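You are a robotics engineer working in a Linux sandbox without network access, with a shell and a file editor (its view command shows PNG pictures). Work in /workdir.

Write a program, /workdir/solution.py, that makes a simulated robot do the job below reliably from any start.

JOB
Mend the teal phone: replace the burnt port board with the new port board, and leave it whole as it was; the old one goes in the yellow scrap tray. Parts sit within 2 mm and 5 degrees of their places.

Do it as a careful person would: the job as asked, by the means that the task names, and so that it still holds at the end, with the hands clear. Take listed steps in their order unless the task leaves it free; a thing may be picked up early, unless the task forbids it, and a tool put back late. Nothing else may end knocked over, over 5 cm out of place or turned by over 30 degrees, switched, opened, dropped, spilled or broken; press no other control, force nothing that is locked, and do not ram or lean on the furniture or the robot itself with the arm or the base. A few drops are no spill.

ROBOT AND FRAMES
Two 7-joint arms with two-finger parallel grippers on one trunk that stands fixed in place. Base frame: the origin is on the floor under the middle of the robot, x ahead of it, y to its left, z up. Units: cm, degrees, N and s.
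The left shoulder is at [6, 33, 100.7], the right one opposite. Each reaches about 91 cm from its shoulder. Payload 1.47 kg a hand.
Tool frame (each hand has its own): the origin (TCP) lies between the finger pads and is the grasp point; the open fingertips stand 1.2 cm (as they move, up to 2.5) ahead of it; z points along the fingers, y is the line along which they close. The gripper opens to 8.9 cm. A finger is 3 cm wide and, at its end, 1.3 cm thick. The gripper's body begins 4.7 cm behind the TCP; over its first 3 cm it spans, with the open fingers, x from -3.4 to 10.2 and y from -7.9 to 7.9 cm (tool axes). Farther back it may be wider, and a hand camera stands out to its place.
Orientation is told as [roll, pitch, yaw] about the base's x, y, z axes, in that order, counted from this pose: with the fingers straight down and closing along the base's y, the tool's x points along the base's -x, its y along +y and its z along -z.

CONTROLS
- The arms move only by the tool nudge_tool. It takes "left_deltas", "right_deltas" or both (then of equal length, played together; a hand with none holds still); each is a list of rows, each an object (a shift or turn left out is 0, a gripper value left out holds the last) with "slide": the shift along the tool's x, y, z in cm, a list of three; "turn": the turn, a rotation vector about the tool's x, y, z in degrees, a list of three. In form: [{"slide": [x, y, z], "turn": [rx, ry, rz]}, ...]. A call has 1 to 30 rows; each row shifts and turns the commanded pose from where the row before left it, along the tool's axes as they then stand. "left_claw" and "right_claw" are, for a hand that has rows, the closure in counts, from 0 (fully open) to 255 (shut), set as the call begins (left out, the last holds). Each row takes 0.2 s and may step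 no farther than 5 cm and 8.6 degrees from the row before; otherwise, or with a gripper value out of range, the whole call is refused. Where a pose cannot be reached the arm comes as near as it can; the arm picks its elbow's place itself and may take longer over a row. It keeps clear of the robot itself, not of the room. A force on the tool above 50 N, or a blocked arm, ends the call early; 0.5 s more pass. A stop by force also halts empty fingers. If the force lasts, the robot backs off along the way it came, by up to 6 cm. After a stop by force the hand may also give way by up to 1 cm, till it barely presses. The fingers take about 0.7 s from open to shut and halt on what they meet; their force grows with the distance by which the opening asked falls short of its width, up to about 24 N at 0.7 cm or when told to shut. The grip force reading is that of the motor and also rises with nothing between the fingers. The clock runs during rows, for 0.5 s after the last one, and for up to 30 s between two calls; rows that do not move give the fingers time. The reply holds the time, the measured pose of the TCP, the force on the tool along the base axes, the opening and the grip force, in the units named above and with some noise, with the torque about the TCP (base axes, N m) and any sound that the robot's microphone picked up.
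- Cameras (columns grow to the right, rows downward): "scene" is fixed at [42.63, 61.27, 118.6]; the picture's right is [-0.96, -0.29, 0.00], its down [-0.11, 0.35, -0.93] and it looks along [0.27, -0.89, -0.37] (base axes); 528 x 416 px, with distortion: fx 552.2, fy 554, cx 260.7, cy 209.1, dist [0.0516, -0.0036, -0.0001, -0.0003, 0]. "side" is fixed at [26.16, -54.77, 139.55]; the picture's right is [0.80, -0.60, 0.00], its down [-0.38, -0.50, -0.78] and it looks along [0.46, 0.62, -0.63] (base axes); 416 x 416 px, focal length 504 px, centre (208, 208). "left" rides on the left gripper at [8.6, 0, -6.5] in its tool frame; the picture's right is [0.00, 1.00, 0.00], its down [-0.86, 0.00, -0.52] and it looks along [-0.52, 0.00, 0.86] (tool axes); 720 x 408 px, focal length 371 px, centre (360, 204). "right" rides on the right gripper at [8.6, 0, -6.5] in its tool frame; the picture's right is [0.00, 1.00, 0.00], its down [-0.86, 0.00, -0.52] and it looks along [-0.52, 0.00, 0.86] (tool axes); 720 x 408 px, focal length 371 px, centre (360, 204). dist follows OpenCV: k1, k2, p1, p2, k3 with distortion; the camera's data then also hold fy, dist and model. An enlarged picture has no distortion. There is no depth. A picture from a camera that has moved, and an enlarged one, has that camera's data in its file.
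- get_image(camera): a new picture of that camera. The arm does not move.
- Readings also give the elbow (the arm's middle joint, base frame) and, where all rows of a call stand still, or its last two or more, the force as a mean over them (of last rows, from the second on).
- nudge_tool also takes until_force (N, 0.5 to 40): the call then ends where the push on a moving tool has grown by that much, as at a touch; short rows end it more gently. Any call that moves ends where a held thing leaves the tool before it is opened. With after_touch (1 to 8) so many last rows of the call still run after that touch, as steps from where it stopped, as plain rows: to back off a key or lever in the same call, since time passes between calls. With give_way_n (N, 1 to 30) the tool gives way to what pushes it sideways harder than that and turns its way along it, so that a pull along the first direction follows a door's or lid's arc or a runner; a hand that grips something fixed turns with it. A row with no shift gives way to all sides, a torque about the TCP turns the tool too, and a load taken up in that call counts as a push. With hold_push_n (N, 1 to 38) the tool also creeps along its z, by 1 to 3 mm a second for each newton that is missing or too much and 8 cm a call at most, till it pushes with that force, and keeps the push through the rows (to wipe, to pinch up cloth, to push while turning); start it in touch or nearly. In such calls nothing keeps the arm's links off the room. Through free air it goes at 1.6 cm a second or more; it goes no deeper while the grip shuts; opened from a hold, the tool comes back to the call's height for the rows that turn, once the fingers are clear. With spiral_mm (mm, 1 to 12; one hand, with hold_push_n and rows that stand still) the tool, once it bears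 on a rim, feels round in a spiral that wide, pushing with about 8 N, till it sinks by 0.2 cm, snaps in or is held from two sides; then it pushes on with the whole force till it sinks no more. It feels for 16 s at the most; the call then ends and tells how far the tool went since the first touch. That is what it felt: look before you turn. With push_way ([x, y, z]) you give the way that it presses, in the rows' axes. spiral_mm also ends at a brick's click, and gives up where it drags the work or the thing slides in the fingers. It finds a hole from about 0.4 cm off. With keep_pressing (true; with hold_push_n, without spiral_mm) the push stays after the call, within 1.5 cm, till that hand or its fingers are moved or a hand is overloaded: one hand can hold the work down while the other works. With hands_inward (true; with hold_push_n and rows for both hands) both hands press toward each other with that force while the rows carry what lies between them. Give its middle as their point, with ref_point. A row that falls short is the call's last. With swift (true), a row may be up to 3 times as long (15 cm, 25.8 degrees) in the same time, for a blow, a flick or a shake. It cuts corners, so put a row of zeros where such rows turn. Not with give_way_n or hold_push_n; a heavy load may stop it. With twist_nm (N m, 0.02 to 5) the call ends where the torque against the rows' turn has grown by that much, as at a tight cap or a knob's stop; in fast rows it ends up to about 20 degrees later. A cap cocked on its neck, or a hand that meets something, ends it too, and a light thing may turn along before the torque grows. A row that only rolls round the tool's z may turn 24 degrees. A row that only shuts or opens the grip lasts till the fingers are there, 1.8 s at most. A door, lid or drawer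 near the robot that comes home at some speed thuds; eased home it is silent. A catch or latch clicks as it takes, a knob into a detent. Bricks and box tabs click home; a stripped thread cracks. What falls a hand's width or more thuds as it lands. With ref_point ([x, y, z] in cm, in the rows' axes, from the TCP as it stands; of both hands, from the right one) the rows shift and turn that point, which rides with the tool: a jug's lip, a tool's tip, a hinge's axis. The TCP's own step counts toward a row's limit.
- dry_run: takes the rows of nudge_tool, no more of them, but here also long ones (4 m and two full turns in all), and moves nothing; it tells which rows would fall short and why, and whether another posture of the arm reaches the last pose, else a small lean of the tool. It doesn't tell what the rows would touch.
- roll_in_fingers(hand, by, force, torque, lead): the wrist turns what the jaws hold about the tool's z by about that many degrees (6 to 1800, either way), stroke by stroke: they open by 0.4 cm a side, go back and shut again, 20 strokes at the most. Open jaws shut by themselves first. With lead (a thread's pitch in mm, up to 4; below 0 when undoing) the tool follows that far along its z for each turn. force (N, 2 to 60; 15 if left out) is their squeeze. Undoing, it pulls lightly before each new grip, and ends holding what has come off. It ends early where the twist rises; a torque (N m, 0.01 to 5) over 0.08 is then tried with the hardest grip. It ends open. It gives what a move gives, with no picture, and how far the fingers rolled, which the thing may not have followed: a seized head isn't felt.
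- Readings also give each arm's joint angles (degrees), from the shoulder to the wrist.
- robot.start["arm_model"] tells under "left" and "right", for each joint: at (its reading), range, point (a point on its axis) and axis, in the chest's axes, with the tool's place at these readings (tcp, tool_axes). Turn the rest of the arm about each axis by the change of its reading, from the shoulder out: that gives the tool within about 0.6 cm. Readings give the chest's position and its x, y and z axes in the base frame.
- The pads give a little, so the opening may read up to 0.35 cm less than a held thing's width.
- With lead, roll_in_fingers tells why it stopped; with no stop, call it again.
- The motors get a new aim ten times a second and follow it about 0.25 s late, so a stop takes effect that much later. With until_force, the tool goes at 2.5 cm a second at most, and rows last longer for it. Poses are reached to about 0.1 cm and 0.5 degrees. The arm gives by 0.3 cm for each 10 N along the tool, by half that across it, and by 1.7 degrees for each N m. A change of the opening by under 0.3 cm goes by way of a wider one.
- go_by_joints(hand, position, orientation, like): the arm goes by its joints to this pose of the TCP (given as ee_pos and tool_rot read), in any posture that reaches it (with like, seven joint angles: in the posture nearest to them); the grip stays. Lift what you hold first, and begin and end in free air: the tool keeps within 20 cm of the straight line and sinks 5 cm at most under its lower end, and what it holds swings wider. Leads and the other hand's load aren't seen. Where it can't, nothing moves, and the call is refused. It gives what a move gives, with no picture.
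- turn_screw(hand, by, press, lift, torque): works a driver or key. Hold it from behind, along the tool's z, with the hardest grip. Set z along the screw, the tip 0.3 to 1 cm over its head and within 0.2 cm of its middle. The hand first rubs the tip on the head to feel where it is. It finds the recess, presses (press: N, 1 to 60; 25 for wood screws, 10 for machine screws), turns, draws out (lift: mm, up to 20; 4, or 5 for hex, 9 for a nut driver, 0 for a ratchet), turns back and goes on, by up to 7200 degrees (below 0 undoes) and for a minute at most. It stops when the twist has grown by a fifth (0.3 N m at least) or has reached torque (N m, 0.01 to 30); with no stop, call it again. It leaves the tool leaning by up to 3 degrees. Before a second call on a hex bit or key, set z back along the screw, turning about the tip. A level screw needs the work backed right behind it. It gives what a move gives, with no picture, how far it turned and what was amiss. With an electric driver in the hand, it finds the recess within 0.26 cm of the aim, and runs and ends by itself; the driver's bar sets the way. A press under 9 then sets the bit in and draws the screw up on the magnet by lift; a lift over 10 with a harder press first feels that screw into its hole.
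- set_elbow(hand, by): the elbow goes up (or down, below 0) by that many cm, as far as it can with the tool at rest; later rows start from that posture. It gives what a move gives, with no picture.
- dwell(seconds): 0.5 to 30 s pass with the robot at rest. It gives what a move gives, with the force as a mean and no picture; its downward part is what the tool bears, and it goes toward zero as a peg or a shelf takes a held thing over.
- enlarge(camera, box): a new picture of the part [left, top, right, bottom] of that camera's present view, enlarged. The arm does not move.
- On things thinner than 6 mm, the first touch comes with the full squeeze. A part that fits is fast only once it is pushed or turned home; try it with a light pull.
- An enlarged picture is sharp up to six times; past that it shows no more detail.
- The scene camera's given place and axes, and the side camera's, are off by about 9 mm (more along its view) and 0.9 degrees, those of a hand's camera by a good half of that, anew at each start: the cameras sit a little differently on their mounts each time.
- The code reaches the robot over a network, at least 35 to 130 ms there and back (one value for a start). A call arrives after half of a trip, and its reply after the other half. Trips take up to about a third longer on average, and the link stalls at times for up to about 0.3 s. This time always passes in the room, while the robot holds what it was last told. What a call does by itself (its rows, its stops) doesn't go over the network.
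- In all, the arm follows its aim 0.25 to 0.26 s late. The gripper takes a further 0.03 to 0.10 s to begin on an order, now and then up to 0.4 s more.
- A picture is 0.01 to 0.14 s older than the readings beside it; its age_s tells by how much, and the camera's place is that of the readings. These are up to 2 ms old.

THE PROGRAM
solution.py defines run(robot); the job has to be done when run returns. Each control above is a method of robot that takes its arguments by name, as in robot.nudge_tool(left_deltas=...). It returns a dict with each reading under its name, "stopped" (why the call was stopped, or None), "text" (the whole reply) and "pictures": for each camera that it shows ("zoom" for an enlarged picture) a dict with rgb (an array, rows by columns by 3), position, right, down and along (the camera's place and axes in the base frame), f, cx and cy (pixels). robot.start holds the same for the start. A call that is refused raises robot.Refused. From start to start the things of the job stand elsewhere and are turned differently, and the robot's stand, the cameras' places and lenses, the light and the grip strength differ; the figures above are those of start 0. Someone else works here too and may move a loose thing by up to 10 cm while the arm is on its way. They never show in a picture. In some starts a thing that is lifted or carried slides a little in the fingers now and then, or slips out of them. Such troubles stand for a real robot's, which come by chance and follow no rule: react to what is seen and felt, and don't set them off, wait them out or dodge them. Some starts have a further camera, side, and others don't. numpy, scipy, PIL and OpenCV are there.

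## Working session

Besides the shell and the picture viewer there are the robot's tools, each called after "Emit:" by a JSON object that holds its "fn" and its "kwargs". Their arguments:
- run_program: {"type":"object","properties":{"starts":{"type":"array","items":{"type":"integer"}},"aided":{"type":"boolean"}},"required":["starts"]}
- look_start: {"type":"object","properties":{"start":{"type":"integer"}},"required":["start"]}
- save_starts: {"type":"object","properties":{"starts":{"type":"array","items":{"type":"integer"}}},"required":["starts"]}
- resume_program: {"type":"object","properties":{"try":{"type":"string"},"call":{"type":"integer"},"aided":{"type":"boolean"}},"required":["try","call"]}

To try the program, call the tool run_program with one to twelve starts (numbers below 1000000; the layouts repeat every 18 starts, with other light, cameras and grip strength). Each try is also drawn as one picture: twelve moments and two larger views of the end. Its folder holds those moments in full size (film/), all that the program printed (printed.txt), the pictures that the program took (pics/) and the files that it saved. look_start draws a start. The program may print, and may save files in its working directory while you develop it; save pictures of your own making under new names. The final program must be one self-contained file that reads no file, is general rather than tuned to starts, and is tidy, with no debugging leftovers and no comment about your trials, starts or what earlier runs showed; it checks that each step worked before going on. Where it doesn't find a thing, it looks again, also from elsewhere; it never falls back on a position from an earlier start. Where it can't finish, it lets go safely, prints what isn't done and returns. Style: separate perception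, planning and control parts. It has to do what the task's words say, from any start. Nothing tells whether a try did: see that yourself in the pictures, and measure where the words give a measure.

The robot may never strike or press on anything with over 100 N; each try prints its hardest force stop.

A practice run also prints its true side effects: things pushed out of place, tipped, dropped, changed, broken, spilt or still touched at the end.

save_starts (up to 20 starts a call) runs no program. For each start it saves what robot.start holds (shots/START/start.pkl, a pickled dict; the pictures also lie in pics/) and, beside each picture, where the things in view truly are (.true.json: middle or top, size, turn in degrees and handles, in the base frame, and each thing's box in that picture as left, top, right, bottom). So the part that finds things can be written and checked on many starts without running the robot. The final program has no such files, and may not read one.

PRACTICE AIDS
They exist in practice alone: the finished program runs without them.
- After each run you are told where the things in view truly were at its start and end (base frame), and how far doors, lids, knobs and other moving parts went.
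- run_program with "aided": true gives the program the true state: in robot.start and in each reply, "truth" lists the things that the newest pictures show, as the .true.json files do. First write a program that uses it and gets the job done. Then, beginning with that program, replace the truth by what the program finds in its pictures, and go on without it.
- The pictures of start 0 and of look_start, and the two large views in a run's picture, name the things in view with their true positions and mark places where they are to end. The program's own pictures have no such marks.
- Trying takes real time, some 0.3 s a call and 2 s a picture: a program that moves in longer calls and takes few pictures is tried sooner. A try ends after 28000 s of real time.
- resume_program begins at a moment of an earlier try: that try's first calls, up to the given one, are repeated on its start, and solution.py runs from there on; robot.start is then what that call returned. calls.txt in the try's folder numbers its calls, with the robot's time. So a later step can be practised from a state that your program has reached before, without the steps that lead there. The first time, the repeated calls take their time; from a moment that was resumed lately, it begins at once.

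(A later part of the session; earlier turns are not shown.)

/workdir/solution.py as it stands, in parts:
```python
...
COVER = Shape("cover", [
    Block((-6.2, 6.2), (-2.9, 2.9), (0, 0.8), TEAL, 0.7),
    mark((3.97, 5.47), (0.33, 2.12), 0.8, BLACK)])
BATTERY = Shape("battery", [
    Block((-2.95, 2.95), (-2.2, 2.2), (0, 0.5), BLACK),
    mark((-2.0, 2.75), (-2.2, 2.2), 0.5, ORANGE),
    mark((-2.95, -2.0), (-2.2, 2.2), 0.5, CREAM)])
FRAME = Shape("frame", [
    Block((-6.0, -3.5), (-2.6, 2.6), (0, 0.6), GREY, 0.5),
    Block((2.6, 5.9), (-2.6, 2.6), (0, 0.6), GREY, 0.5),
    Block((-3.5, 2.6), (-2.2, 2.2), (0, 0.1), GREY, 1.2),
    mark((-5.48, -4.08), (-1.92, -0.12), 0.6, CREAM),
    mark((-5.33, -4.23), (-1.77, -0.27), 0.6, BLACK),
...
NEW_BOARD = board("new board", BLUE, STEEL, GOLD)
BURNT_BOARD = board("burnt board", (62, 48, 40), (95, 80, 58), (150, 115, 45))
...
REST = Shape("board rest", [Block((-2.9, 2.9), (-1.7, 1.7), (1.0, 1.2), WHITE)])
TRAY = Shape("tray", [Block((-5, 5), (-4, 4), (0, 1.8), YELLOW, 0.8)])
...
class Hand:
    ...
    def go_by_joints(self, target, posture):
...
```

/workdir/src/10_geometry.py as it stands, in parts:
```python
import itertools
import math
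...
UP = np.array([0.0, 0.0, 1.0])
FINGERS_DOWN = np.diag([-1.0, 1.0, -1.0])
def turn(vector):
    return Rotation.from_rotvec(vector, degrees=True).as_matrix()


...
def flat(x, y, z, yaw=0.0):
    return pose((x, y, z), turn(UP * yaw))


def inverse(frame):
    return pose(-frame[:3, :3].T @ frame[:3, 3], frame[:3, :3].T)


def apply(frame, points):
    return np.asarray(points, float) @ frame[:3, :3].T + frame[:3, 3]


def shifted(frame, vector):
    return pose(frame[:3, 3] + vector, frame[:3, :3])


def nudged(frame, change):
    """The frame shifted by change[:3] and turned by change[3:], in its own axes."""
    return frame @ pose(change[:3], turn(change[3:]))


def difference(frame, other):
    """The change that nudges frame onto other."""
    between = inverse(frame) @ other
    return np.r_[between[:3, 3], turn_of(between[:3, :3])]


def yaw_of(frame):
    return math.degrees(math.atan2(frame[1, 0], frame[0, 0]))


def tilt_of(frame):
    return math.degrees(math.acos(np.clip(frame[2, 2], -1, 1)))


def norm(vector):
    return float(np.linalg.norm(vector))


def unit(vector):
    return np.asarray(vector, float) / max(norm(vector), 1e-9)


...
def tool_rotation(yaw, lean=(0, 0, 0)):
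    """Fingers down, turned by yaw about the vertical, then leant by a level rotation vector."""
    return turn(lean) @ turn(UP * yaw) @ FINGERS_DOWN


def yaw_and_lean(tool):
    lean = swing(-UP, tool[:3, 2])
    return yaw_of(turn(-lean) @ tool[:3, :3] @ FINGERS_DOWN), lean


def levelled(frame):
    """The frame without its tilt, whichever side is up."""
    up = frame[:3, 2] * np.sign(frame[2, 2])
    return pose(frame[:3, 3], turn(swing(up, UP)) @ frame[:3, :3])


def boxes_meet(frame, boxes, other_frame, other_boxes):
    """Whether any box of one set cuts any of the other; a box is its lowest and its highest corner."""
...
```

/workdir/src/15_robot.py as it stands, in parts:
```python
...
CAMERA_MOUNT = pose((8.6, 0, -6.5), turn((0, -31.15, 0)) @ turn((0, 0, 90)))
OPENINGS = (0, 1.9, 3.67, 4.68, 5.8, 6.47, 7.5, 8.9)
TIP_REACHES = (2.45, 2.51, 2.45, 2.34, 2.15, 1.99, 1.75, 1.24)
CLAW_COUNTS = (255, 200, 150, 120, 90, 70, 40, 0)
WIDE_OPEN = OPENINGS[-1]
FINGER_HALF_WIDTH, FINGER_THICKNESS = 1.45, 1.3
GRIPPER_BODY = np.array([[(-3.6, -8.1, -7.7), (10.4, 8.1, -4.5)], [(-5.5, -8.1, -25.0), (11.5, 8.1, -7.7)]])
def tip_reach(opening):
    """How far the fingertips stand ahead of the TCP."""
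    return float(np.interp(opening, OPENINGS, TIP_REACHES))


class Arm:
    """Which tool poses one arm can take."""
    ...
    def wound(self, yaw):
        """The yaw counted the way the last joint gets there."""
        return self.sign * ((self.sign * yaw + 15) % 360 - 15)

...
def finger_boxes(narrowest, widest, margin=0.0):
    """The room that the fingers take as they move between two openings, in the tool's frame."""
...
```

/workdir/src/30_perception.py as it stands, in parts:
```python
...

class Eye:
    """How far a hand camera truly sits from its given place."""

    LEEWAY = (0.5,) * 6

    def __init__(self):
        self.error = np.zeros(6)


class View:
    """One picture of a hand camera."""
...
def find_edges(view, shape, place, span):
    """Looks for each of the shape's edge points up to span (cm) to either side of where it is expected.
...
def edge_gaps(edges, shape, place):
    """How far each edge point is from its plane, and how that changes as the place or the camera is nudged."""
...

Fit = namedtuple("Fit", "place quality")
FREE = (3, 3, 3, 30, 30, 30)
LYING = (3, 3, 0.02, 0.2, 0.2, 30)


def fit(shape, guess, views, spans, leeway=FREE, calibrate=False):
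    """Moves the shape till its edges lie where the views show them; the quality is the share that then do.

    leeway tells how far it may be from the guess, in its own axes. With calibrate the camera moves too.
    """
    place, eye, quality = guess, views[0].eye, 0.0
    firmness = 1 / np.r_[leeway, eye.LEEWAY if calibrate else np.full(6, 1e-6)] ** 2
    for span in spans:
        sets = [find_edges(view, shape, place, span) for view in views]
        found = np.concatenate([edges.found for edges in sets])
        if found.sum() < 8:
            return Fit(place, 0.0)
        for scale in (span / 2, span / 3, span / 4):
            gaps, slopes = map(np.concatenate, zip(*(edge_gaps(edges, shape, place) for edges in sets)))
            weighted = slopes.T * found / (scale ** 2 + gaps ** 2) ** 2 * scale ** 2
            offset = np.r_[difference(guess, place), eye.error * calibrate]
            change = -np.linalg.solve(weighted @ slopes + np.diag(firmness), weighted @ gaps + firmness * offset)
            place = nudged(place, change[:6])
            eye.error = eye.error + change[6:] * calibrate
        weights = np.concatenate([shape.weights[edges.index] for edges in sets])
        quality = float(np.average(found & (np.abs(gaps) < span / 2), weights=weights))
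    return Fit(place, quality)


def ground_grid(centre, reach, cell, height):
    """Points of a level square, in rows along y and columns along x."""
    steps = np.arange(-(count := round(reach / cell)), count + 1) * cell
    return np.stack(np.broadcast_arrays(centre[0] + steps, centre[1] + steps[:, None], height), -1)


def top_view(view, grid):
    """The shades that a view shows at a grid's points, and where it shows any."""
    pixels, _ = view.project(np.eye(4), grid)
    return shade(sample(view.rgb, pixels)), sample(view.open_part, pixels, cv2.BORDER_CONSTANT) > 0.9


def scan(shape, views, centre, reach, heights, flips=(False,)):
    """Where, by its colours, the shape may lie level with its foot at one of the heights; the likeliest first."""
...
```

```bash
cd /workdir; python3 - <<'E'
s=open('src/30_perception.py').read()
i=s.index('Fit = namedtuple');j=s.index('def ground_grid')
s=s[:i]+'''Fit = namedtuple("Fit", "place quality")
FREE = (3, 3, 3, 30, 30, 30)
LEVEL = (3, 3, 3, 0.01, 0.01, 30)
LYING = (3, 3, 0.01, 0.01, 0.01, 30)


def align(shape, place, guess, sets, scales, leeway, calibrate):
    """Moves the shape, and with calibrate the camera too, till its edge points lie in their planes."""
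    eye = sets[0].view.eye
    firmness = 1 / np.r_[leeway, eye.LEEWAY if calibrate else np.full(6, 1e-6)] ** 2
    found = np.concatenate([edges.found for edges in sets])
    for scale in scales:
        gaps, slopes = map(np.concatenate, zip(*(edge_gaps(edges, shape, place) for edges in sets)))
        weighted = slopes.T * found * (scale / (scale ** 2 + gaps ** 2)) ** 2
        offset = np.r_[difference(guess, place), eye.error * calibrate]
        change = -np.linalg.solve(weighted @ slopes + np.diag(firmness), weighted @ gaps + firmness * offset)
        place = nudged(place, change[:6])
        eye.error = eye.error + change[6:] * calibrate
    weights = np.concatenate([shape.weights[edges.index] for edges in sets])
    return Fit(place, float(weights @ (found & (np.abs(gaps) < 2 * scales[-1])) / (weights.sum() + 2)))


def fit(shape, guess, views, leeway=FREE, span=None, calibrate=False):
    """Where the views show the shape, up to span from the guess; the quality is the share of edges that agree.

    leeway tells how far it may lie from the guess, along and about its own axes.
    """
    best = Fit(guess, 0.0)
    for reach in np.geomspace(span or 0.25 + 0.1 * shape.radius, 0.06 + 0.007 * shape.radius, 4):
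        sets = [find_edges(view, shape, best.place, reach) for view in views]
        best = align(shape, best.place, guess, sets, reach / np.array([2, 3, 4]), leeway, calibrate)
    return best


def either_way_round(shape, guesses, views, leeway=FREE):
    """The best fit from any of the guesses, each also tried turned end for end."""
    fits = [fit(shape, nudged(guess, (0, 0, 0, 0, 0, yaw)), views, leeway) for guess in guesses for yaw in (0, 180)]
    return max(fits, key=lambda found: found.quality, default=Fit(None, 0.0))


def identify(shape, views, guess, heights):
    """How the shape lies in close views: as guessed, or else anywhere near, either side up or leaning."""
    best = either_way_round(shape, [guess], views)
    if best.quality < SURE:
        guesses = [place for flipped in (False, True)
                   for place in scan(shape, views, guess[:3, 3], 3, heights, (flipped,))[:1]]
        guesses += [nudged(place, (0, 0, 0, *lean, 0)) for place in guesses for lean in LEANS]
        best = max(best, either_way_round(shape, guesses, views), key=lambda found: found.quality)
    level = levelled(best.place)
    if norm(difference(best.place, level)[3:]) < 1 + 4 / shape.radius:
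        return fit(shape, level, views, LEVEL, span=0.15)
    return best


def calibrate_eye(shape, views, guess):
    """Finds the camera's true mount, and the shape's place, from views of a level shape from all round."""
    sets = []
    for view in views:
        own = either_way_round(shape, scan(shape, [view], guess[:3, 3], 3, [shape.lowest(guess)])[:1] + [guess], [view])
        if own.quality > LIKELY:
            sets.append(find_edges(view, shape, own.place, 0.1))
    if len(sets) < 4:
        return Fit(guess, 0.0)
    guess = levelled(own.place if own.quality > LIKELY else guess)
    place = align(shape, guess, guess, sets, np.geomspace(2, 0.03, 10), LEVEL, True).place
    return fit(shape, levelled(place), views, LEVEL, span=0.15, calibrate=True)


'''+s[j:]
s=s.replace('''class Eye:''','''LIKELY, SURE = 0.45, 0.65
LEANS = ((22, 0), (-22, 0), (0, 18), (0, -18))


class Eye:''').replace('''        self.error = np.zeros(6)
''','''        self.error = np.zeros(6)
        self.calibrated = False
''')
s=s.rstrip('\n')+'''


class Mat:
    """Which parts of the work mat round the phone are bare."""

    CELL = 0.5

    def __init__(self, phone, level):
        self.grid = ground_grid(phone[:3, 3], 36, self.CELL, level)
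        self.near = np.linalg.norm(self.grid[..., :2] - phone[:2, 3], axis=2) < 15
        self.bare = np.zeros(self.near.shape, bool)

    def update(self, views):
        seen, bare = np.zeros((2, *self.bare.shape), bool)
        for shades, shown in (top_view(view, self.grid) for view in views):
            if (shown & self.near).sum() > self.near.sum() / 3:
                unlike = (shades - np.median(shades[shown & self.near], axis=0)) * (1, 1, 0.4)
                seen, bare = seen | shown, bare | shown & (np.linalg.norm(unlike, axis=2) < 0.22)
        self.bare = np.where(seen, bare, self.bare)


'''
open('src/30_perception.py','w').write(s)
E
cat > src/40_planning.py <<'E'
# ======================================================================
# Planning
# ======================================================================

FINGER_GAP = 0.5
Grip = namedtuple("Grip", "in_hand width cost")
Target = namedtuple("Target", "place cost")
Transfer = namedtuple("Transfer", "arm grip target")


class Bench:
    """Where the phone and the loose things were last seen."""

    def __init__(self, phone):
        self.phone, self.level = phone, phone[2, 3] - PHONE_HEIGHT
        self.places = {part: self.seat(part) for part in (COVER, BATTERY, FRAME, BURNT_BOARD)}
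        self.mat = Mat(phone, self.level)

    def seat(self, part):
        return self.phone @ SEATS[part]

    def obstacles(self, but=None):
        """The boxes of everything but one thing, each set with its frame; the table comes first."""
        table = (flat(0, 0, self.level), np.array([[(0, -200, -10), (200, 200, 0)]], float))
        return [table, (self.phone, PHONE.boxes)] + [(place, TRAY_WALLS if thing is TRAY else thing.boxes)
                                                     for thing, place in self.places.items() if thing is not but]

    def is_clear(self, frame, boxes, but):
        return not any(boxes_meet(frame, boxes, *obstacle) for obstacle in self.obstacles(but))

    def safe_height(self, but=None):
        """The height above which a thing may be carried anywhere."""
        tops = [apply(place, thing.corners)[:, 2].max() for thing, place in self.places.items() if thing is not but]
        return max(tops + [self.phone[2, 3] + PHONE.high[2]]) + 0.6

    def room(self, but):
        """For each cell of the mat, how far it is from anything else."""
        bare, grid = self.mat.bare.copy(), self.mat.grid
        for place, boxes in self.obstacles(but)[1:]:
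            local = apply(inverse(levelled(place)), grid)[..., :2]
            bare &= ((local < boxes[:, 0, :2].min(0)) | (local > boxes[:, 1, :2].max(0))).any(2)
        return ndimage.distance_transform_edt(np.pad(bare, 1))[1:-1, 1:-1] * Mat.CELL


def viewpoint(arm, point, distance, yaw, slant):
    """A pose from which the hand's camera sees the point clear of the fingers, or None.

    It is the one within reach that is nearest to the yaw and to the slant of the line of sight that are asked for.
    """
    options = itertools.product(range(30, 301, 15), range(-10, 41, 10))
    for yaw, slant in sorted(options, key=lambda option: abs(option[0] - yaw) + 3 * abs(option[1] - slant)):
        rotation = turn(UP * arm.sign * yaw) @ turn((0, SIGHT_ANGLE - slant, 0)) @ FINGERS_DOWN
        sight = turn((0, -SIGHT_ANGLE, 0)) @ UP
        tool = pose(point - rotation @ (distance * sight + CAMERA_MOUNT[:3, 3]), rotation)
        if arm.slack(tool) > 1.5:
            return tool
    return None


def grips(part, flipped, pitches=(0, 7, -7), rolls=(0, 4, -4, 10, -10)):
    """The ways to hold a part; each is a list of the same grip at lesser and lesser depth."""
    face = pose(UP * part.high[2]) if flipped else pose(rotation=FINGERS_DOWN)
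    for (rank, hold), yaw, pitch, roll in itertools.product(enumerate(part.holds), (0, 180), pitches, rolls):
        foot = pose((hold.x, hold.y, 0)) @ face @ flat(0, 0, 0, hold.yaw + yaw)
        corner = FINGER_HALF_WIDTH * np.clip(pitch / 30, -1, 1)
        sunk = (FINGER_HALF_WIDTH - abs(corner)) * abs(math.sin(math.radians(pitch)))
        tips = pose(rotation=turn((roll, 0, 0)) @ turn((0, pitch, 0))) @ pose((corner, 0, -tip_reach(hold.width)))
        cost = 6 * (rank > 0) + rank + abs(pitch) + 2 * abs(roll)
        yield [Grip(inverse(foot @ pose(-UP * (rise + sunk)) @ tips), hold.width, cost + 30 * rise)
               for rise in np.arange(0.07, part.high[2] / 2 + 0.01, 0.07)]


def grip_cost(bench, arm, part, place, grip):
    """How awkward it is to hold the part so at this place; infinite where it can't be done."""
    tool = place @ inverse(grip.in_hand)
    slack, widths = arm.slack(tool), (grip.width, grip.width + 2 * FINGER_GAP)
    if slack < 0.3 or not bench.is_clear(tool, np.r_[finger_boxes(*widths), GRIPPER_BODY], part):
        return math.inf
    return 4 * max(0, 3 - slack) + 8 * (not bench.is_clear(tool, finger_boxes(*widths, margin=0.3), part))


def pick_ups(bench, arms, part, options):
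    """The grips by which the part can be taken where it lies, with their costs; arms gives each arm's own cost."""
    place = bench.places[part]
    for (arm, arm_cost), depths in itertools.product(arms.items(), options):
        if arm.slack(place @ inverse(depths[0].in_hand)) > 0:
            for grip in depths:
                if (cost := grip_cost(bench, arm, part, place, grip)) < math.inf:
                    yield arm_cost + grip.cost + cost, arm, grip
                    break


def best_transfer(bench, part, pick_ups, targets):
    """The cheapest way to move the part to one of the targets in one go, or None."""
    best, lowest = None, math.inf
    for (pick_cost, arm, grip), target in sorted(itertools.product(pick_ups, targets),
                                                 key=lambda pair: pair[0][0] + pair[1].cost):
        if pick_cost + target.cost >= lowest:
            break
        yaws = [arm.wound(yaw_and_lean(place @ inverse(grip.in_hand))[0])
                for place in (bench.places[part], target.place)]
        cost = pick_cost + target.cost + 0.04 * abs(yaws[1] - yaws[0])
        if cost < lowest and (cost := cost + grip_cost(bench, arm, part, target.place, grip)) < lowest:
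            best, lowest = Transfer(arm, grip, target.place), cost
    return best


def mat_spots(bench, part, yaws):
    """Places on the bare mat with room for the part and the fingers, the same side up as it lies now."""
    place, room, hold = bench.places[part], bench.room(part), part.holds[0]
    half = part.high[:2] + np.abs(turn(UP * hold.yaw)[:2, 1]) * (FINGER_GAP + FINGER_THICKNESS)
    cells = ground_grid((0, 0), norm(half), Mat.CELL, 0)
    side_up = pose(UP * part.high[2], FINGERS_DOWN) if place[2, 2] < 0 else np.eye(4)
    for yaw in yaws:
        footprint = (np.abs(cells @ turn(UP * yaw))[..., :2] <= half).all(2)
        margins = ndimage.minimum_filter(room, footprint=footprint, mode="constant")[::3, ::3]
        for point, margin in zip(bench.mat.grid[::3, ::3][margins > 0.6], margins[margins > 0.6]):
            yield Target(flat(*point, yaw) @ side_up, norm(point[:2] - place[:2, 3]) + 2.5 * max(0, 3 - margin))


def within_reach(arm, part, *places):
    """Whether the arm easily reaches the part's best hold, with one and the same grip, at all the places."""
    return any(all(arm.slack(place @ inverse(depths[0].in_hand)) > 2 for place in places)
               for depths in itertools.islice(grips(part, places[0][2, 2] < 0, [0], [0]), 2))


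def cheapest(targets, condition, count=60):
    return list(itertools.islice(filter(condition, sorted(targets, key=lambda target: target.cost)), count))


def relay_spots(bench, arms, part, able, goals):
    """Places on the mat that one of the able arms reaches, and from which any arm can go on to a goal."""
    spots = [Target(spot.place, spot.cost + norm(spot.place[:2, 3] - goals[0].place[:2, 3]))
             for spot in mat_spots(bench, part, range(0, 360, 45))]
    return cheapest(spots, lambda spot: any(within_reach(arm, part, spot.place) for arm in able) and any(
        within_reach(arm, part, spot.place, goal.place) for arm in arms for goal in goals))


class Aside:
    """The goal of lying flat on the mat."""

    press, exact = 3, False

    def __init__(self, bench, part):
        self.bench, self.part = bench, part

    def is_met(self):
        place = self.bench.places[self.part]
        return tilt_of(place) < 3 and abs(place[2, 3] - self.bench.level) < 0.25

    def targets(self, arms):
        yaw = yaw_of(self.bench.phone)
        spots = [Target(spot.place, spot.cost + 3 * (turned != 0))
                 for turned in (0, 90, -90) for spot in mat_spots(self.bench, self.part, [yaw + turned])]
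        seat = self.bench.seat(self.part)
        return cheapest(spots, lambda spot: any(within_reach(arm, self.part, spot.place, seat) for arm in arms))


class InTray(Aside):
    """The goal of lying in the scrap tray."""

    def is_met(self):
        corners = apply(inverse(self.bench.places[TRAY]) @ self.bench.places[self.part], self.part.corners)
        return (np.abs(corners[:, :2]) < TRAY.high[:2] - 0.1).all() and corners[:, 2].min() < TRAY_FLOOR + 0.3

    def targets(self, arms):
        flipped = self.bench.places[self.part][2, 2] < 0
        side_up = pose(UP * self.part.high[2], FINGERS_DOWN) if flipped else np.eye(4)
        return [Target(self.bench.places[TRAY] @ flat(x, y, TRAY_FLOOR, yaw) @ side_up, 3 * math.hypot(x, y))
                for x, y in ((0, 0), (1.5, 0), (-1.5, 0), (0, 0.8), (0, -0.8)) for yaw in range(0, 360, 45)]


class InSeat(Aside):
    """The goal of sitting in its place in the phone."""

    exact = True

    def __init__(self, bench, part):
        super().__init__(bench, part)
        self.press = 4 if part is NEW_BOARD else 9

    def is_met(self):
        miss = difference(self.bench.seat(self.part), self.bench.places[self.part])
        return (np.abs(miss) < (0.13, 0.13, 0.1, 2.5, 2.5, 3)).all()

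    def targets(self, arms):
        return [Target(self.bench.seat(self.part), 0)]


def plan_transfer(bench, arms, part, goal):
    """The next move of the part: to its goal, or else to a place on the mat from which that is in reach."""
    options = list(grips(part, bench.places[part][2, 2] < 0))
    ways = sorted(pick_ups(bench, arms, part, options), key=lambda way: way[0])[:24]
    able = {arm for _, arm, _ in ways}
    targets = goal.targets(able)
    if not targets:
        return None
    return (best_transfer(bench, part, ways, targets)
            or best_transfer(bench, part, ways, relay_spots(bench, arms, part, able, targets[:8])))


E
sed -i 's/^OPENINGS = /SIGHT_ANGLE = 22.0\nOPENINGS = /' src/15_robot.py
cat > src/50_control.py <<'E'
# ======================================================================
# Control
# ======================================================================

class Setback(Exception):
    """A step went wrong in a way that a fresh look and another attempt may put right."""


class Hand:
    """Moves one hand and keeps track of the pose that it was last told to take."""

    READY = (52, 20, 100, 90), (45, 20, -25, 110, 10, 65, -75)
    PARKED = (38, 38, 103, 90), (5, -10, -10, 120, 0, 70, -90)

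    def __init__(self, robot, side):
        self.robot, self.side = robot, side
        self.arm, self.eye = Arm(robot.start, side), Eye()
        self.reply = robot.start
        self.aim = self.pose
        self.held_width = None
        self.clicked = False

    def reading(self, name):
        return self.reply[f"{self.side}_{name}"]

    @property
    def pose(self):
        angles = Rotation.from_euler("xyz", self.reading("tool_rot"), degrees=True)
        return pose(self.reading("ee_pos"), angles.as_matrix() @ FINGERS_DOWN)

    @property
    def opening(self):
        return self.reading("gripper_width")

    def steps(self, start, end, speed):
        """The poses of the rows that lead from start to end, at 0.2 s a row."""
        (yaw0, lean0), (yaw1, lean1) = yaw_and_lean(start), yaw_and_lean(end)
        yaw0, yaw1 = self.arm.wound(yaw0), self.arm.wound(yaw1)
        way = end[:3, 3] - start[:3, 3]
        count = max(1, math.ceil(max(5 * norm(way) / speed, (abs(yaw1 - yaw0) + norm(lean1 - lean0)) / 8.2)))
        return [pose(start[:3, 3] + way * share,
                     tool_rotation(yaw0 + (yaw1 - yaw0) * share, lean0 + (lean1 - lean0) * share))
                for share in np.arange(1, count + 1) / count]

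    def move(self, *targets, speed=20.0, rest=0, opening=None, **options):
        """Goes through the targets; tells whether the move was ended by a touch."""
        path = [self.aim]
        for target in targets:
            path += self.steps(path[-1], target, speed)
        path += [path[-1]] * rest
        if opening is not None:
            options[f"{self.side}_claw"] = round(float(np.interp(opening, OPENINGS, CLAW_COUNTS)))
        return any(self.play(path[first:first + 31], options) for first in range(0, len(path) - 1, 30))

    def play(self, path, options):
        changes = [difference(a, b) for a, b in zip(path, path[1:])]
        rows = [{"slide": change[:3].tolist(), "turn": change[3:].tolist()} for change in changes]
        self.reply = self.robot.nudge_tool(**{f"{self.side}_deltas": rows}, **options)
        text, stopped = self.reply["text"], self.reply["stopped"] or ""
        heard = " ".join(line for line in text.splitlines() if line.startswith("heard"))
        self.clicked |= "snap" in heard or "click" in heard
        touched = "row's line" in stopped
        if touched:
            way = unit(path[-1][:3, 3] - path[0][:3, 3])
            self.aim = shifted(path[0], way * (way @ (self.pose[:3, 3] - path[0][:3, 3])))
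        else:
            self.aim = self.pose if stopped or "out of reach" in text else path[-1]
        if self.held_width and (self.opening < self.held_width - 0.2 or "left the tool" in stopped):
            self.held_width = None
            raise Setback("the part slipped out of the fingers")
        if not touched and (stopped or "out of reach" in text):
            raise Setback(stopped or f"the {self.side} hand fell short")
        return touched

    def go_to(self, station):
        """Goes by the joints to one of the two poses in free air, in a posture that is good to go on from."""
        (x, y, z, yaw), posture = station
        target = pose((x, self.arm.sign * y, z), tool_rotation(self.arm.sign * yaw))
        self.reply = self.robot.go_by_joints(hand=self.side, position=target[:3, 3].tolist(),
                                             orientation=[0, 0, self.arm.sign * yaw], like=list(posture))
        self.aim = self.pose
        if self.reply["stopped"]:
            raise Setback(self.reply["stopped"])

    def trust_reading(self, share):
        """In free air, moves the tracked aim toward where the hand is measured to be."""
        self.aim = nudged(self.aim, share * difference(self.aim, self.pose))

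    def settle(self, target, tolerance):
        """Goes to the target and corrects what is missed sideways, till that is within the tolerance."""
        for _ in range(8):
            if self.move(target, speed=1.5, until_force=4):
                return
            miss = difference(target, self.pose)
            if norm(miss[:2]) < tolerance and abs(miss[2]) < 0.08 and norm(miss[3:]) < 0.5:
                return
            self.trust_reading(0.55)

    def rise(self, height, **options):
        self.move(shifted(self.aim, UP * max(height, 0)), **options)

    def squeeze(self, width):
        """Grips a thing of that width; small things more gently."""
        self.move(rest=3, opening=width - (0.4 if width < 2 else 0.8))
        if abs(self.opening - width) > 0.22 or self.reading("gripper_force") < 3:
            self.release(width)
            raise Setback("the fingers missed the part")
        self.held_width, self.clicked = self.opening, False

    def release(self, width):
        self.held_width = None
        self.move(rest=3, opening=width + 2 * FINGER_GAP)

    def look(self, point=None, radius=math.inf):
        """A picture, enlarged so that it just holds the radius round the point."""
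        if point is not None:
            x, y, depth = apply(inverse(nudged(self.pose @ CAMERA_MOUNT, self.eye.error)), point)
            lens = self.robot.start["pictures"][self.side]
            size = np.array(lens["rgb"].shape[1::-1])
            share = max(2 * lens["f"] * radius / depth / size[1], 1 / 6)
            if share < 0.9:
                middle = np.array([lens["cx"], lens["cy"]]) + lens["f"] * np.array([x, y]) / depth
                corner = np.clip(middle - size * share / 2, 0, size * (1 - share))
                box = np.r_[corner, corner + size * share].round().astype(int).tolist()
                return View(self.robot.enlarge(camera=self.side, box=box)["pictures"]["zoom"], self.eye, self.opening)
        return View(self.robot.get_image(camera=self.side)["pictures"][self.side], self.eye, self.opening)


E
cat > src/90_job.py <<'E'
# ======================================================================
# The job
# ======================================================================

class Unfinished(Exception):
    """The job can't be taken further."""


class Repair:
    """Takes the phone apart, swaps its port board and puts it together again."""

    ATTEMPTS = 14
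    ROUND_TRIP = ((45, 30, 1), (90, 0, 0.75), (135, 35, 0.8), (195, 5, 1), (240, 35, 0.75), (285, 10, 1))

    def __init__(self, robot):
        self.robot = robot
        self.hands = [Hand(robot, side) for side in ("left", "right")]
        self.hand = None
        self.bench = None
        self.dropped = set()

    # Looking

    def use(self, hand):
        """Makes this the working hand, with the other one out of its way."""
        if hand is not self.hand:
            other, = (other for other in self.hands if other is not hand)
            if other is self.hand:
                other.rise(Hand.READY[0][2] - 8 - other.aim[2, 3])
            other.go_to(Hand.PARKED)
            hand.go_to(Hand.READY)
            self.hand = hand

    def use_hand_for(self, *points, slack=0.0):
        """Keeps to the working hand if it reaches the points, else takes the one that reaches them best."""
        def reach(hand):
            return min(hand.arm.slack(pose(point, tool_rotation(180))) for point in points)
        if self.hand is None or reach(self.hand) < slack:
            self.use(max(self.hands, key=reach))

    def view_from(self, point, distance, yaw, slant, radius=math.inf):
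        """A list of one picture of the point; an empty one if no such view is within reach."""
        tool = viewpoint(self.hand.arm, point, distance, yaw, slant)
        if tool is None:
            return []
        self.hand.move(tool, rest=1, opening=WIDE_OPEN)
        return [self.hand.look(point, radius)]

    def overview(self, point, distance):
        self.use_hand_for(point, slack=-8)
        return [view for side in (-1, 1) for view in self.view_from(point + (0, side * distance / 5, 0), distance, 180, 0)]

    def heights(self, thing, rough):
        """The heights at which a thing's foot may lie."""
        if self.bench is None:
            return [rough]
        return self.bench.level + (np.zeros(1) if thing is TRAY else np.array([0, 1.2, 2.3]))

    def examine(self, thing, guess):
        """Looks closely at a guessed place; gives the thing's exact place, or None if it isn't there."""
        centre = thing.centre(guess)
        self.use_hand_for(centre, slack=-2)
        distance, eye = 15 + 1.1 * thing.radius, self.hand.eye
        if not eye.calibrated and thing is not TRAY:
            views = [view for yaw, slant, share in self.ROUND_TRIP
                     for view in self.view_from(centre, distance / share * 0.95, yaw, slant, thing.radius + 2)]
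            found = calibrate_eye(thing, views, guess)
            eye.calibrated = found.quality > LIKELY
            eye.error *= eye.calibrated
        else:
            yaw = np.clip(abs(self.hand.arm.wound(yaw_and_lean(self.hand.aim)[0])), 60, 270)
            views = [view for aside, slant in ((-25, 30), (0, 0), (25, 30))
                     for view in self.view_from(centre, distance, yaw + aside, slant, thing.radius + 1)]
            found = identify(thing, views, guess, self.heights(thing, guess[2, 3])) if views else Fit(guess, 0)
        return found.place if found.quality > LIKELY else None

    def search(self, thing, pictures, heights):
        """Goes through sets of wide pictures, each with its middle and reach, till the thing is found."""
        for views, centre, reach in pictures:
            for guess in scan(thing, views, centre, reach, heights)[:3]:
                if (place := self.examine(thing, guess)) is not None:
                    return place
        raise Unfinished(f"the {thing.name} was not found")

    def lookouts(self, first):
        """Wide pictures of one place, and then of the whole bench."""
        yield self.overview(first, 26), first, 14
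        for x, y in itertools.product((62, 50), (0, -22, 22)):
            point = np.array([x, y, first[2]])
            yield self.overview(point, 33), point, 22

    def locate(self, thing):
        """Brings a thing's place up to date, looking where it was last and then farther off."""
        last = self.bench.places[thing]
        place = None if thing in self.dropped else self.examine(thing, last)
        if place is None:
            first = np.r_[last[:2, 3], self.bench.level]
            place = self.search(thing, self.lookouts(first), self.heights(thing, None))
        self.bench.places[thing] = place
        self.dropped.discard(thing)

    def survey_mat(self):
        self.bench.mat.update(views := self.overview(self.bench.phone[:3, 3] + (2, 0, -PHONE_HEIGHT), 33))
        return views

    def find_everything(self):
        views = [View(self.robot.start["pictures"][hand.side], hand.eye, hand.opening) for hand in self.hands]
        ahead = np.array([62.0, 0, 75])
        pictures = itertools.chain([(views, ahead, 30)], self.lookouts(ahead))
        self.bench = Bench(levelled(self.search(COVER, pictures, np.arange(64, 88, 3))))
        views, centre = self.survey_mat(), self.bench.phone[:3, 3]
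        for thing in (TRAY, NEW_BOARD):
            pictures = itertools.chain([(views, centre, 36)], self.lookouts(centre + (0, -22, -PHONE_HEIGHT)))
            self.bench.places[thing] = self.search(thing, pictures, self.heights(thing, None)[:2])
        self.bench.places[REST] = shifted(levelled(self.bench.places[NEW_BOARD]), -UP * REST.high[2])

    # Handling

    def overhead(self, part, tool, in_hand):
        """The tool's pose raised so that the part and the fingers pass over everything."""
        lowest = min(part.lowest(tool @ in_hand), tool[2, 3] - max(TIP_REACHES))
        return shifted(tool, UP * max(self.bench.safe_height(part) - lowest, 1.0))

    def take(self, part, grip):
        hand, tool = self.hand, self.bench.places[part] @ inverse(grip.in_hand)
        above = shifted(self.overhead(part, tool, grip.in_hand), UP * 0.8)
        hand.move(shifted(above, UP * 2), above, opening=grip.width + 2 * FINGER_GAP)
        hand.settle(shifted(tool, UP * (part.high[2] + 0.1)), 0.05)
        hand.settle(tool, 0.08)
        if hand.pose[2, 3] > tool[2, 3] + 0.15:
            raise Setback(f"the fingers met something beside the {part.name}")
        hand.squeeze(grip.width)
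        in_hand = inverse(hand.pose) @ self.bench.places[part]
        change = difference(inverse(grip.in_hand), inverse(in_hand))
        return pose(-change[:3] * (1, 0, 1)) @ grip.in_hand

    def measure_in_hand(self, part, in_hand):
        hand = self.hand
        expected = hand.pose @ in_hand
        view, across = hand.look(part.centre(expected), part.radius + 0.5), np.abs(in_hand[1, :3])
        found = fit(part, expected, [view], np.r_[0.5 - 0.4 * across, 0.5 + 8 * across])
        return found, fit(part, expected, [view], np.r_[0.5, 0.5, 0.01, 0.1, 0.1, 1], span=0.25)

    def put(self, part, in_hand, target, goal):
        hand = self.hand
        tool = target @ inverse(in_hand)
        hand.move(self.overhead(part, hand.aim, in_hand), speed=3)
        hand.move(self.overhead(part, tool, in_hand), speed=14)
        if goal.exact:
            hand.move(shifted(tool, UP * (part.high[2] + 0.2)), speed=3, rest=1)
            loose, tight = self.measure_in_hand(part, in_hand)
            found = tight if tight.quality > loose.quality - 0.1 else loose
            if found.quality > LIKELY / 2:
                in_hand = inverse(hand.pose) @ found.place
            tool = target @ inverse(in_hand)
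            hand.settle(shifted(tool, UP * 0.8 * part.high[2]), 0.035)
        else:
            hand.move(shifted(tool, UP * 0.4), speed=2.5, until_force=3)
        hand.move(shifted(tool, -UP * 0.35), speed=0.6, until_force=goal.press)
        self.bench.places[part] = target
        hand.release(hand.held_width)
        hand.move(shifted(self.overhead(part, hand.aim, in_hand), UP * 2), speed=6)

    def transfer(self, part, plan, goal):
        in_hand = self.take(part, plan.grip)
        try:
            self.put(part, in_hand, plan.target, goal)
        except Setback:
            self.bench.places[part] = self.hand.pose @ in_hand
            self.dropped.add(part)
            raise

    def let_go(self):
        """Sets down whatever the working hand holds and takes the hand up."""
        hand = self.hand
        if hand.held_width:
            with contextlib.suppress(Setback):
                hand.move(shifted(hand.aim, UP * (self.bench.level - hand.aim[2, 3])), speed=2, until_force=3)
            hand.release(hand.opening)
        with contextlib.suppress(Setback):
            hand.rise(4, speed=6)

    def bring(self, part, goal):
        """Moves the part till it is seen at its goal."""
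        seen = False
        for _ in range(self.ATTEMPTS):
            try:
                if not seen and not InSeat(self.bench, part).is_met() or part in self.dropped:
                    self.locate(part)
                if isinstance(goal, InTray):
                    self.locate(TRAY)
                if goal.is_met():
                    return
                if type(goal) is Aside:
                    self.survey_mat()
                arms = {hand.arm: 15 * (hand is not self.hand) for hand in self.hands}
                plan = plan_transfer(self.bench, arms, part, goal)
                if plan is None:
                    raise Unfinished(f"no way was found to move the {part.name}")
                if plan.arm is not self.hand.arm:
                    self.use(next(hand for hand in self.hands if hand.arm is plan.arm))
                    continue
                final = any(plan.target is target.place or np.allclose(plan.target, target.place) for target in goal.targets([plan.arm]))
                self.transfer(part, plan, goal if final else Aside(self.bench, part))
                self.locate(part)
                seen = True
            except Setback as setback:
                seen = False
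                self.let_go()
        raise Unfinished(f"the {part.name} did not get to its place")

    def run(self):
        self.find_everything()
        for part in (COVER, BATTERY, FRAME):
            self.bring(part, Aside(self.bench, part))
        self.bring(BURNT_BOARD, InTray(self.bench, BURNT_BOARD))
        for part in (NEW_BOARD, FRAME, BATTERY, COVER):
            self.bring(part, InSeat(self.bench, part))


def run(robot):
    try:
        Repair(robot).run()
    except Unfinished as reason:
        print(f"Not done: {reason}.")
E
sed -i 's/^import itertools/import contextlib\nimport itertools/' src/10_geometry.py
cat > dev/log.py <<'E'


# ---- development log
import time as _time
np.set_printoptions(suppress=True,precision=2,linewidth=200)
_LOG=open('log.txt','w');_S={'pic':0,'truth':{},'clock':0,'calls':0}
NAMES={'cover':'teal back cover','battery':'orange phone battery','frame':'grey speaker frame','new board':'new port board','burnt board':'burnt port board','scrap tray':'yellow scrap tray'}
def log(*a,loud=False):
    print('%6.1f c%d p%d'%(_S['clock'],_S['calls'],_S['pic']),*a,file=_LOG,flush=True)
    if loud: print('%.0f'%_S['clock'],*a)
def ps(p): return 'None' if p is None else '%s y%.1f t%.1f'%(p[:3,3],yaw_of(p),tilt_of(p))
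def tr(thing):
    t=_S['truth'].get(NAMES.get(thing.name));return ' TRUE %s y%d t%d'%(t['centre'],t['yaw'],t['tilt']) if t else ''
class _Spy:
    def __init__(s,r): s.r=r;s.start=r.start;s.Refused=r.Refused
    def __getattr__(s,n):
        def f(**k):
            r=getattr(s.r,n)(**k);_S['calls']+=1;_S['pic']+=len(r.get('pictures') or {});_S['clock']=r.get('clock',_S['clock'])
            for t in r.get('truth',[]): _S['truth'][t['name']]=t
            h=[l for l in r['text'].splitlines() if l.startswith('heard')]
            if n in('nudge_tool','go_by_joints'):
                sd='left' if 'left_deltas' in k or k.get('hand')=='left' else 'right'
                log('    .',sd[0],len(k.get(sd+'_deltas',[])),r[sd+'_ee_pos'],r[sd+'_tool_rot'],'F',r[sd+'_wrist_force'],'w',r[sd+'_gripper_width'],r[sd+'_gripper_force'],(r['stopped'] or '')[:60],*h)
            return r
        return f
def _wrap(owner,name,say):
    f=owner[name] if isinstance(owner,dict) else getattr(owner,name)
    def g(*a,**k):
        t=_time.process_time()
        try: r=f(*a,**k)
        except Setback as e:
            if not hasattr(e,'said'): e.said=1;log('SETBACK in',name,e,loud=True)
            raise
        s=say(r,*a,**k)
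        if s: log(name,s,'(%.1fs)'%(_time.process_time()-t))
        return r
    owner.__setitem__(name,g) if isinstance(owner,dict) else setattr(owner,name,g)
_G=globals()
_wrap(_G,'identify',lambda r,s,v,*a:'%s q%.2f %s eye %s%s'%(s.name,r.quality,ps(r.place),v[0].eye.error.round(3).tolist(),tr(s)))
_wrap(_G,'calibrate_eye',lambda r,s,v,*a:'%s n%d q%.2f %s eye %s%s'%(s.name,len(v),r.quality,ps(r.place),v[0].eye.error.round(3).tolist(),tr(s)))
_wrap(_G,'scan',lambda r,s,v,c,reach,*a:reach>3 and '%s %d %s'%(s.name,len(r),' | '.join(map(ps,r[:3]))))
_wrap(_G,'plan_transfer',lambda r,b,a,p,g:'%s %s '%(p.name,type(g).__name__)+('%s cost %.0f tool %s -> %s'%(r.arm.side,r.grip.cost,(b.places[p]@inverse(r.grip.in_hand))[:3,3],ps(r.target)) if r else 'NONE'))
_wrap(Repair,'measure_in_hand',lambda r,s,p,ih:' '.join('q%.2f %s'%(f.quality,difference(s.hand.pose@ih,f.place)) for f in r))
_wrap(Repair,'bring',lambda r,s,p,g:'DONE %s %s %s'%(p.name,type(g).__name__,difference(s.bench.seat(p),s.bench.places[p]) if g.exact else ''))
for _n in ('take','put','locate'): _wrap(Repair,_n,lambda *a,**k:None)
_run=run
def run(robot): _run(_Spy(robot))
E
cat > dev/full.sh <<'E'
#!/bin/bash
# the whole program with the development log, plus stdin if given "-"
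cd /workdir
cat src/*.py dev/log.py $1 > solution.py
E
chmod +x dev/full.sh; dev/full.sh; python3 -c "exec(open('solution.py').read())"; rm -f log.txt
```

```text
(no output)
```

Emit:
{"fn": "run_program", "kwargs": {"starts": [12], "aided": true}}

```text
start 12: the program ran to its end; ended at 664 s after 435 calls; force stops 0; side effects: none; picture: runs/024_start12/film.png
truly, at the start (base frame, cm): new port board middle [50.4, -12.7, 75.6], turned -1.0 degrees; teal back cover middle [58.0, 1.0, 76.8], turned -90.0 degrees; scrap top [64.1, -18.0, 74.6], turned -8.0 degrees; board rest middle [50.4, -12.7, 74.8], turned -91.0 degrees; orange phone middle [54.0, -41.0, 74.6], turned -86.0 degrees; yellow scrap tray middle [64.1, -18.0, 75.1], turned -8.0 degrees; new phone screen middle [69.0, -42.0, 75.6], turned 90.0 degrees; screen rest middle [69.0, -42.0, 74.8], turned -90.0 degrees
truly, at the end (base frame, cm): new port board middle [58.0, 5.9, 76.6], turned -90.0 degrees; grey speaker frame middle [58.0, 1.0, 76.7], turned -90.0 degrees; teal back cover middle [58.0, 1.0, 76.8], turned -90.0 degrees; burnt port board middle [64.1, -18.0, 74.8], turned -98.0 degrees; scrap top [64.1, -18.0, 74.6], turned -8.0 degrees; board rest middle [50.4, -12.7, 74.8], turned -91.0 degrees; yellow scrap tray middle [64.1, -18.0, 75.1], turned -8.0 degrees; phone leaflet middle [89.3, 4.0, 87.3], turned -90.0 degrees; orange phone middle [54.0, -41.0, 74.6], turned -86.0 degrees; screen press middle [57.5, -61.0, 76.5], turned -90.0 degrees; new phone screen middle [69.0, -42.0, 75.6], turned 90.0 degrees; screen rest middle [69.0, -42.0, 74.8], turned -90.0 degrees
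313 SETBACK in put the part slipped out of the fingers
```

```bash
cd /workdir/runs/024_start12; ls; grep -v '    \. ' log.txt | cut -c1-230 | sed 's/eye \[[^]]*\]//'; grep -m1 eye log.txt
```

```text
calls.txt
film
film.png
log.txt
pics
printed.txt
solution.py
   0.0 c0 p0 scan cover 8 [57.64  1.24 76.  ] y-84.0 t0.0 | [65.11  3.11 64.  ] y144.0 t0.0 | [52.04 -3.11 85.  ] y96.0 t0.0 (2.2s)
  23.6 c14 p6 calibrate_eye cover n6 q0.83 [58.02  0.94 76.34] y-90.0 t0.0  TRUE [58.0, 1.0, 76.8] y-90 t0 (0.9s)
  30.6 c18 p8 scan scrap tray 1 [ 63.89 -17.27  74.14] y-12.0 t0.0 (0.0s)
  44.8 c27 p11 identify scrap tray q0.44 [ 64.5  -16.82  74.34] y172.4 t20.8  TRUE [64.1, -18.0, 75.1] y-8 t0 (0.8s)
  50.1 c31 p13 scan scrap tray 1 [ 63.31 -18.71  74.14] y96.0 t0.0 (0.0s)
  57.8 c37 p16 identify scrap tray q0.50 [ 64.48 -18.43  75.07] y-8.3 t162.0  TRUE [64.1, -18.0, 75.1] y-8 t0 (0.7s)
  57.8 c37 p16 scan new board 63 [ 50.29 -12.82  75.34] y0.0 t0.0 | [46.33  2.26 74.14] y-96.0 t0.0 | [46.71 -5.09 75.34] y-72.0 t0.0 (9.4s)
  87.1 c49 p22 calibrate_eye new board n6 q0.71 [ 50.42 -12.71  75.47] y-1.1 t0.0  TRUE [50.4, -12.7, 75.6] y-1 t0 (2.4s)
  95.5 c53 p24 plan_transfer cover Aside right cost 2 tool [58.02  0.94 78.56] -> [53.52 18.94 74.14] y-90.0 t0.0 (1.4s)
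 125.7 c75 p27 identify cover q0.96 [53.61 19.04 74.32] y-90.1 t1.6  TRUE [53.6, 19.0, 74.6] y-90 t0 (0.1s)
 125.7 c75 p27 bring DONE cover Aside  (1.8s)
 131.9 c79 p29 plan_transfer battery Aside right cost 2 tool [58.02  1.32 78.88] -> [67.02 -0.56 74.14] y-90.0 t0.0 (1.2s)
 162.7 c102 p32 identify battery q0.87 [67.01 -0.39 74.15] y-90.0 t0.0  TRUE [67.0, -0.4, 74.5] y-90 t0 (0.1s)
 162.7 c102 p32 bring DONE battery Aside  (1.7s)
 167.5 c106 p34 plan_transfer frame Aside right cost 9 tool [58.02 -3.3  78.82] -> [67.02  9.94 74.14] y-90.0 t0.0 (0.8s)
 202.3 c127 p37 identify frame q0.90 [67.08  9.9  74.17] y-90.1 t0.0  TRUE [67.1, 10.0, 74.5] y-90 t0 (0.1s)
 202.3 c127 p37 bring DONE frame Aside  (1.3s)
 215.7 c136 p40 identify scrap tray q0.93 [ 64.12 -17.94  74.37] y-8.1 t1.7  TRUE [64.1, -18.0, 75.1] y-8 t0 (0.8s)
 215.7 c136 p40 plan_transfer burnt board InTray right cost 9 tool [57.99  5.91 79.02] -> [ 64.12 -17.95  74.77] y-98.1 t1.7 (0.5s)
 248.9 c161 p43 identify burnt board q0.79 [ 64.06 -17.96  74.66] y-97.9 t0.0  TRUE [64.1, -18.0, 74.8] y-98 t0 (0.1s)
 255.9 c167 p46 identify scrap tray q0.85 [ 64.07 -18.01  74.37] y172.0 t2.1  TRUE [64.1, -18.0, 75.1] y-8 t0 (0.1s)
 255.9 c167 p46 bring DONE burnt board InTray  (1.7s)
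 262.9 c173 p49 identify new board q0.71 [ 50.41 -12.71  75.43] y-1.1 t0.0  TRUE [50.4, -12.7, 75.6] y-1 t0 (0.1s)
 262.9 c173 p49 plan_transfer new board InSeat right cost 2 tool [ 50.41 -12.71  78.  ] -> [58.02  5.91 76.29] y-90.0 t0.0 (1.0s)
 283.6 c186 p50 measure_in_hand q0.62 [-0.05 -0.2  -0.02 -1.3   0.15 -0.15] q0.62 [-0.05 -0.18  0.   -0.04  0.   -0.11] (0.1s)
 301.5 c203 p53 identify new board q0.65 [58.21  5.94 76.45] y-90.7 t0.0  TRUE [58.2, 5.9, 76.7] y-90 t3 (0.1s)
 301.5 c203 p53 plan_transfer new board InSeat right cost 9 tool [58.24  5.93 79.18] -> [58.02  5.91 76.29] y-90.0 t0.0 (0.6s)
 312.8 c212 p53 SETBACK in put the part slipped out of the fingers
 317.4 c217 p55 scan new board 16 [46.2  -0.31 74.14] y-84.0 t0.0 | [56.94 -3.33 76.44] y-108.0 t0.0 | [46.2   7.23 74.14] y-72.0 t0.0 (2.7s)
 327.6 c223 p58 identify new board q0.10 [46.16 -0.71 74.29] y-88.6 t40.1  TRUE [58.5, 6.0, 76.7] y-95 t3 (2.0s)
 336.5 c229 p61 identify new board q0.19 [58.15 -5.9  76.07] y-176.3 t15.6  TRUE [58.5, 6.0, 76.7] y-95 t3 (2.1s)
 345.6 c235 p64 identify new board q0.09 [46.2   4.02 75.1 ] y90.9 t16.1  TRUE [58.5, 6.0, 76.7] y-95 t3 (2.3s)
 353.4 c239 p66 scan new board 36 [57.48 -3.2  76.44] y144.0 t0.0 | [58.42 -5.84 76.44] y180.0 t0.0 | [58.61  2.26 76.44] y180.0 t0.0 (9.7s)
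 370.6 c245 p69 identify new board q0.19 [56.34 -3.64 75.98] y168.2 t64.8  TRUE [58.5, 6.0, 76.7] y-95 t3 (2.4s)
 379.9 c251 p72 identify new board q0.17 [58.75 -5.96 76.07] y-2.3 t11.8  TRUE [58.5, 6.0, 76.7] y-95 t3 (2.1s)
 388.9 c257 p75 identify new board q0.17 [59.44  1.42 76.34] y-67.1 t27.7  TRUE [58.5, 6.0, 76.7] y-95 t3 (2.0s)
 396.3 c261 p77 scan new board 45 [56.91 -3.34 76.44] y12.0 t0.0 | [58.23 -5.98 76.44] y180.0 t0.0 | [46.36 -7.3  74.14] y-96.0 t0.0 (10.7s)
 414.5 c267 p80 identify new board q0.18 [56.15 -3.59 75.78] y-178.5 t71.4  TRUE [58.5, 6.0, 76.7] y-95 t3 (2.6s)
 424.0 c273 p83 identify new board q0.19 [56.67 -3.39 76.28] y-175.8 t46.3  TRUE [58.5, 6.0, 76.7] y-95 t3 (2.5s)
 433.4 c279 p86 identify new board q0.08 [46.37 -6.07 73.98] y-91.1 t15.4  TRUE [58.5, 6.0, 76.7] y-95 t3 (2.4s)
 441.2 c283 p88 scan new board 53 [50.69 35.76 76.44] y-60.0 t0.0 | [59.17  2.21 76.44] y180.0 t0.0 | [54.65 36.51 74.14] y-36.0 t0.0 (9.9s)
 465.6 c292 p91 identify new board q0.18 [51.15 35.56 73.35] y146.8 t67.1  TRUE [58.5, 6.0, 76.7] y-95 t3 (2.0s)
 476.0 c298 p94 identify new board q0.19 [58.64  1.99 76.34] y-7.0 t32.2  TRUE [58.5, 6.0, 76.7] y-95 t3 (2.2s)
 486.6 c304 p97 identify new board q0.08 [52.37 33.98 74.77] y-16.7 t51.7  TRUE [58.5, 6.0, 76.7] y-95 t3 (2.0s)
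 493.8 c308 p99 scan new board 46 [58.67  6.03 76.44] y-96.0 t0.0 | [58.86  1.88 76.44] y180.0 t0.0 | [56.97 -3.39 76.44] y12.0 t0.0 (9.7s)
 511.2 c314 p102 identify new board q0.67 [58.59  5.92 76.38] y-94.6 t0.0  TRUE [58.5, 6.0, 76.7] y-95 t3 (0.1s)
 511.2 c314 p102 plan_transfer new board InSeat left cost 9 tool [58.62  5.91 79.11] -> [58.02  5.91 76.29] y-90.0 t0.0 (0.9s)
 526.6 c329 p103 measure_in_hand q0.62 [ 0.04 -0.11 -0.03  1.57  0.17 -0.52] q0.48 [ 0.04 -0.1  -0.    0.03  0.01 -0.79] (0.1s)
 544.7 c346 p106 identify new board q0.78 [58.04  5.87 76.31] y-90.0 t0.0  TRUE [58.0, 5.9, 76.6] y-90 t0 (0.2s)
 544.7 c346 p106 bring DONE new board InSeat [ 0.04  0.02  0.02  0.   -0.   -0.01] (74.1s)
 550.8 c352 p109 identify frame q0.75 [67.09  9.93 74.21] y-90.1 t0.0  TRUE [67.1, 10.0, 74.5] y-90 t0 (0.2s)
 550.8 c352 p109 plan_transfer frame InSeat left cost 2 tool [67.09  5.63 76.53] -> [58.02  0.94 76.34] y-90.0 t0.0 (0.3s)
 569.0 c367 p110 measure_in_hand q0.85 [-0.11 -0.02  0.03 -0.33 -0.04 -0.13] q0.84 [-0.1  -0.02  0.01 -0.03 -0.09 -0.06] (0.1s)
 583.4 c379 p113 identify frame q0.84 [58.    0.96 76.34] y-90.1 t0.0  TRUE [58.0, 1.0, 76.7] y-90 t0 (0.2s)
 583.4 c379 p113 bring DONE frame InSeat [-0.02 -0.02 -0.    0.    0.   -0.05] (0.9s)
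 591.9 c385 p116 identify battery q0.96 [67.02 -0.48 74.14] y-89.9 t0.0  TRUE [67.0, -0.4, 74.5] y-90 t0 (0.1s)
 591.9 c385 p116 plan_transfer battery InSeat left cost 2 tool [67.02 -0.48 76.58] -> [58.02  1.32 76.44] y-90.0 t0.0 (0.3s)
 610.1 c395 p117 measure_in_hand q0.85 [ 0.07  0.02  0.12  0.12 -0.52 -0.04] q0.83 [-0.04  0.03  0.01 -0.02  0.1   0.23] (0.0s)
 625.4 c408 p120 identify battery q0.96 [58.01  1.33 76.44] y-90.4 t0.0  TRUE [58.0, 1.4, 76.8] y-90 t0 (0.1s)
 625.4 c408 p120 bring DONE battery InSeat [-0.01 -0.01 -0.    0.   -0.   -0.4 ] (0.7s)
 632.3 c414 p123 identify cover q0.89 [53.65 18.87 74.19] y-90.0 t0.0  TRUE [53.6, 19.0, 74.6] y-90 t0 (0.1s)
 632.3 c414 p123 plan_transfer cover InSeat left cost 2 tool [53.65 18.87 76.41] -> [58.02  0.94 76.34] y-90.0 t0.0 (0.7s)
 649.6 c424 p124 measure_in_hand q0.80 [ 0.16 -0.02  0.04 -0.21  0.52 -0.24] q0.75 [ 0.19 -0.02  0.01  0.    0.04 -0.23] (0.0s)
 663.7 c435 p127 identify cover q0.77 [58.02  0.97 76.38] y-90.0 t0.0  TRUE [58.0, 1.0, 76.8] y-90 t0 (0.1s)
 663.7 c435 p127 bring DONE cover InSeat [-0.03  0.01  0.04 -0.    0.   -0.01] (1.1s)
  23.6 c14 p6 calibrate_eye cover n6 q0.83 [58.02  0.94 76.34] y-90.0 t0.0 eye [0.013, -0.101, -0.253, -0.562, 0.136, -0.447] TRUE [58.0, 1.0, 76.8] y-90 t0 (0.9s)
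```

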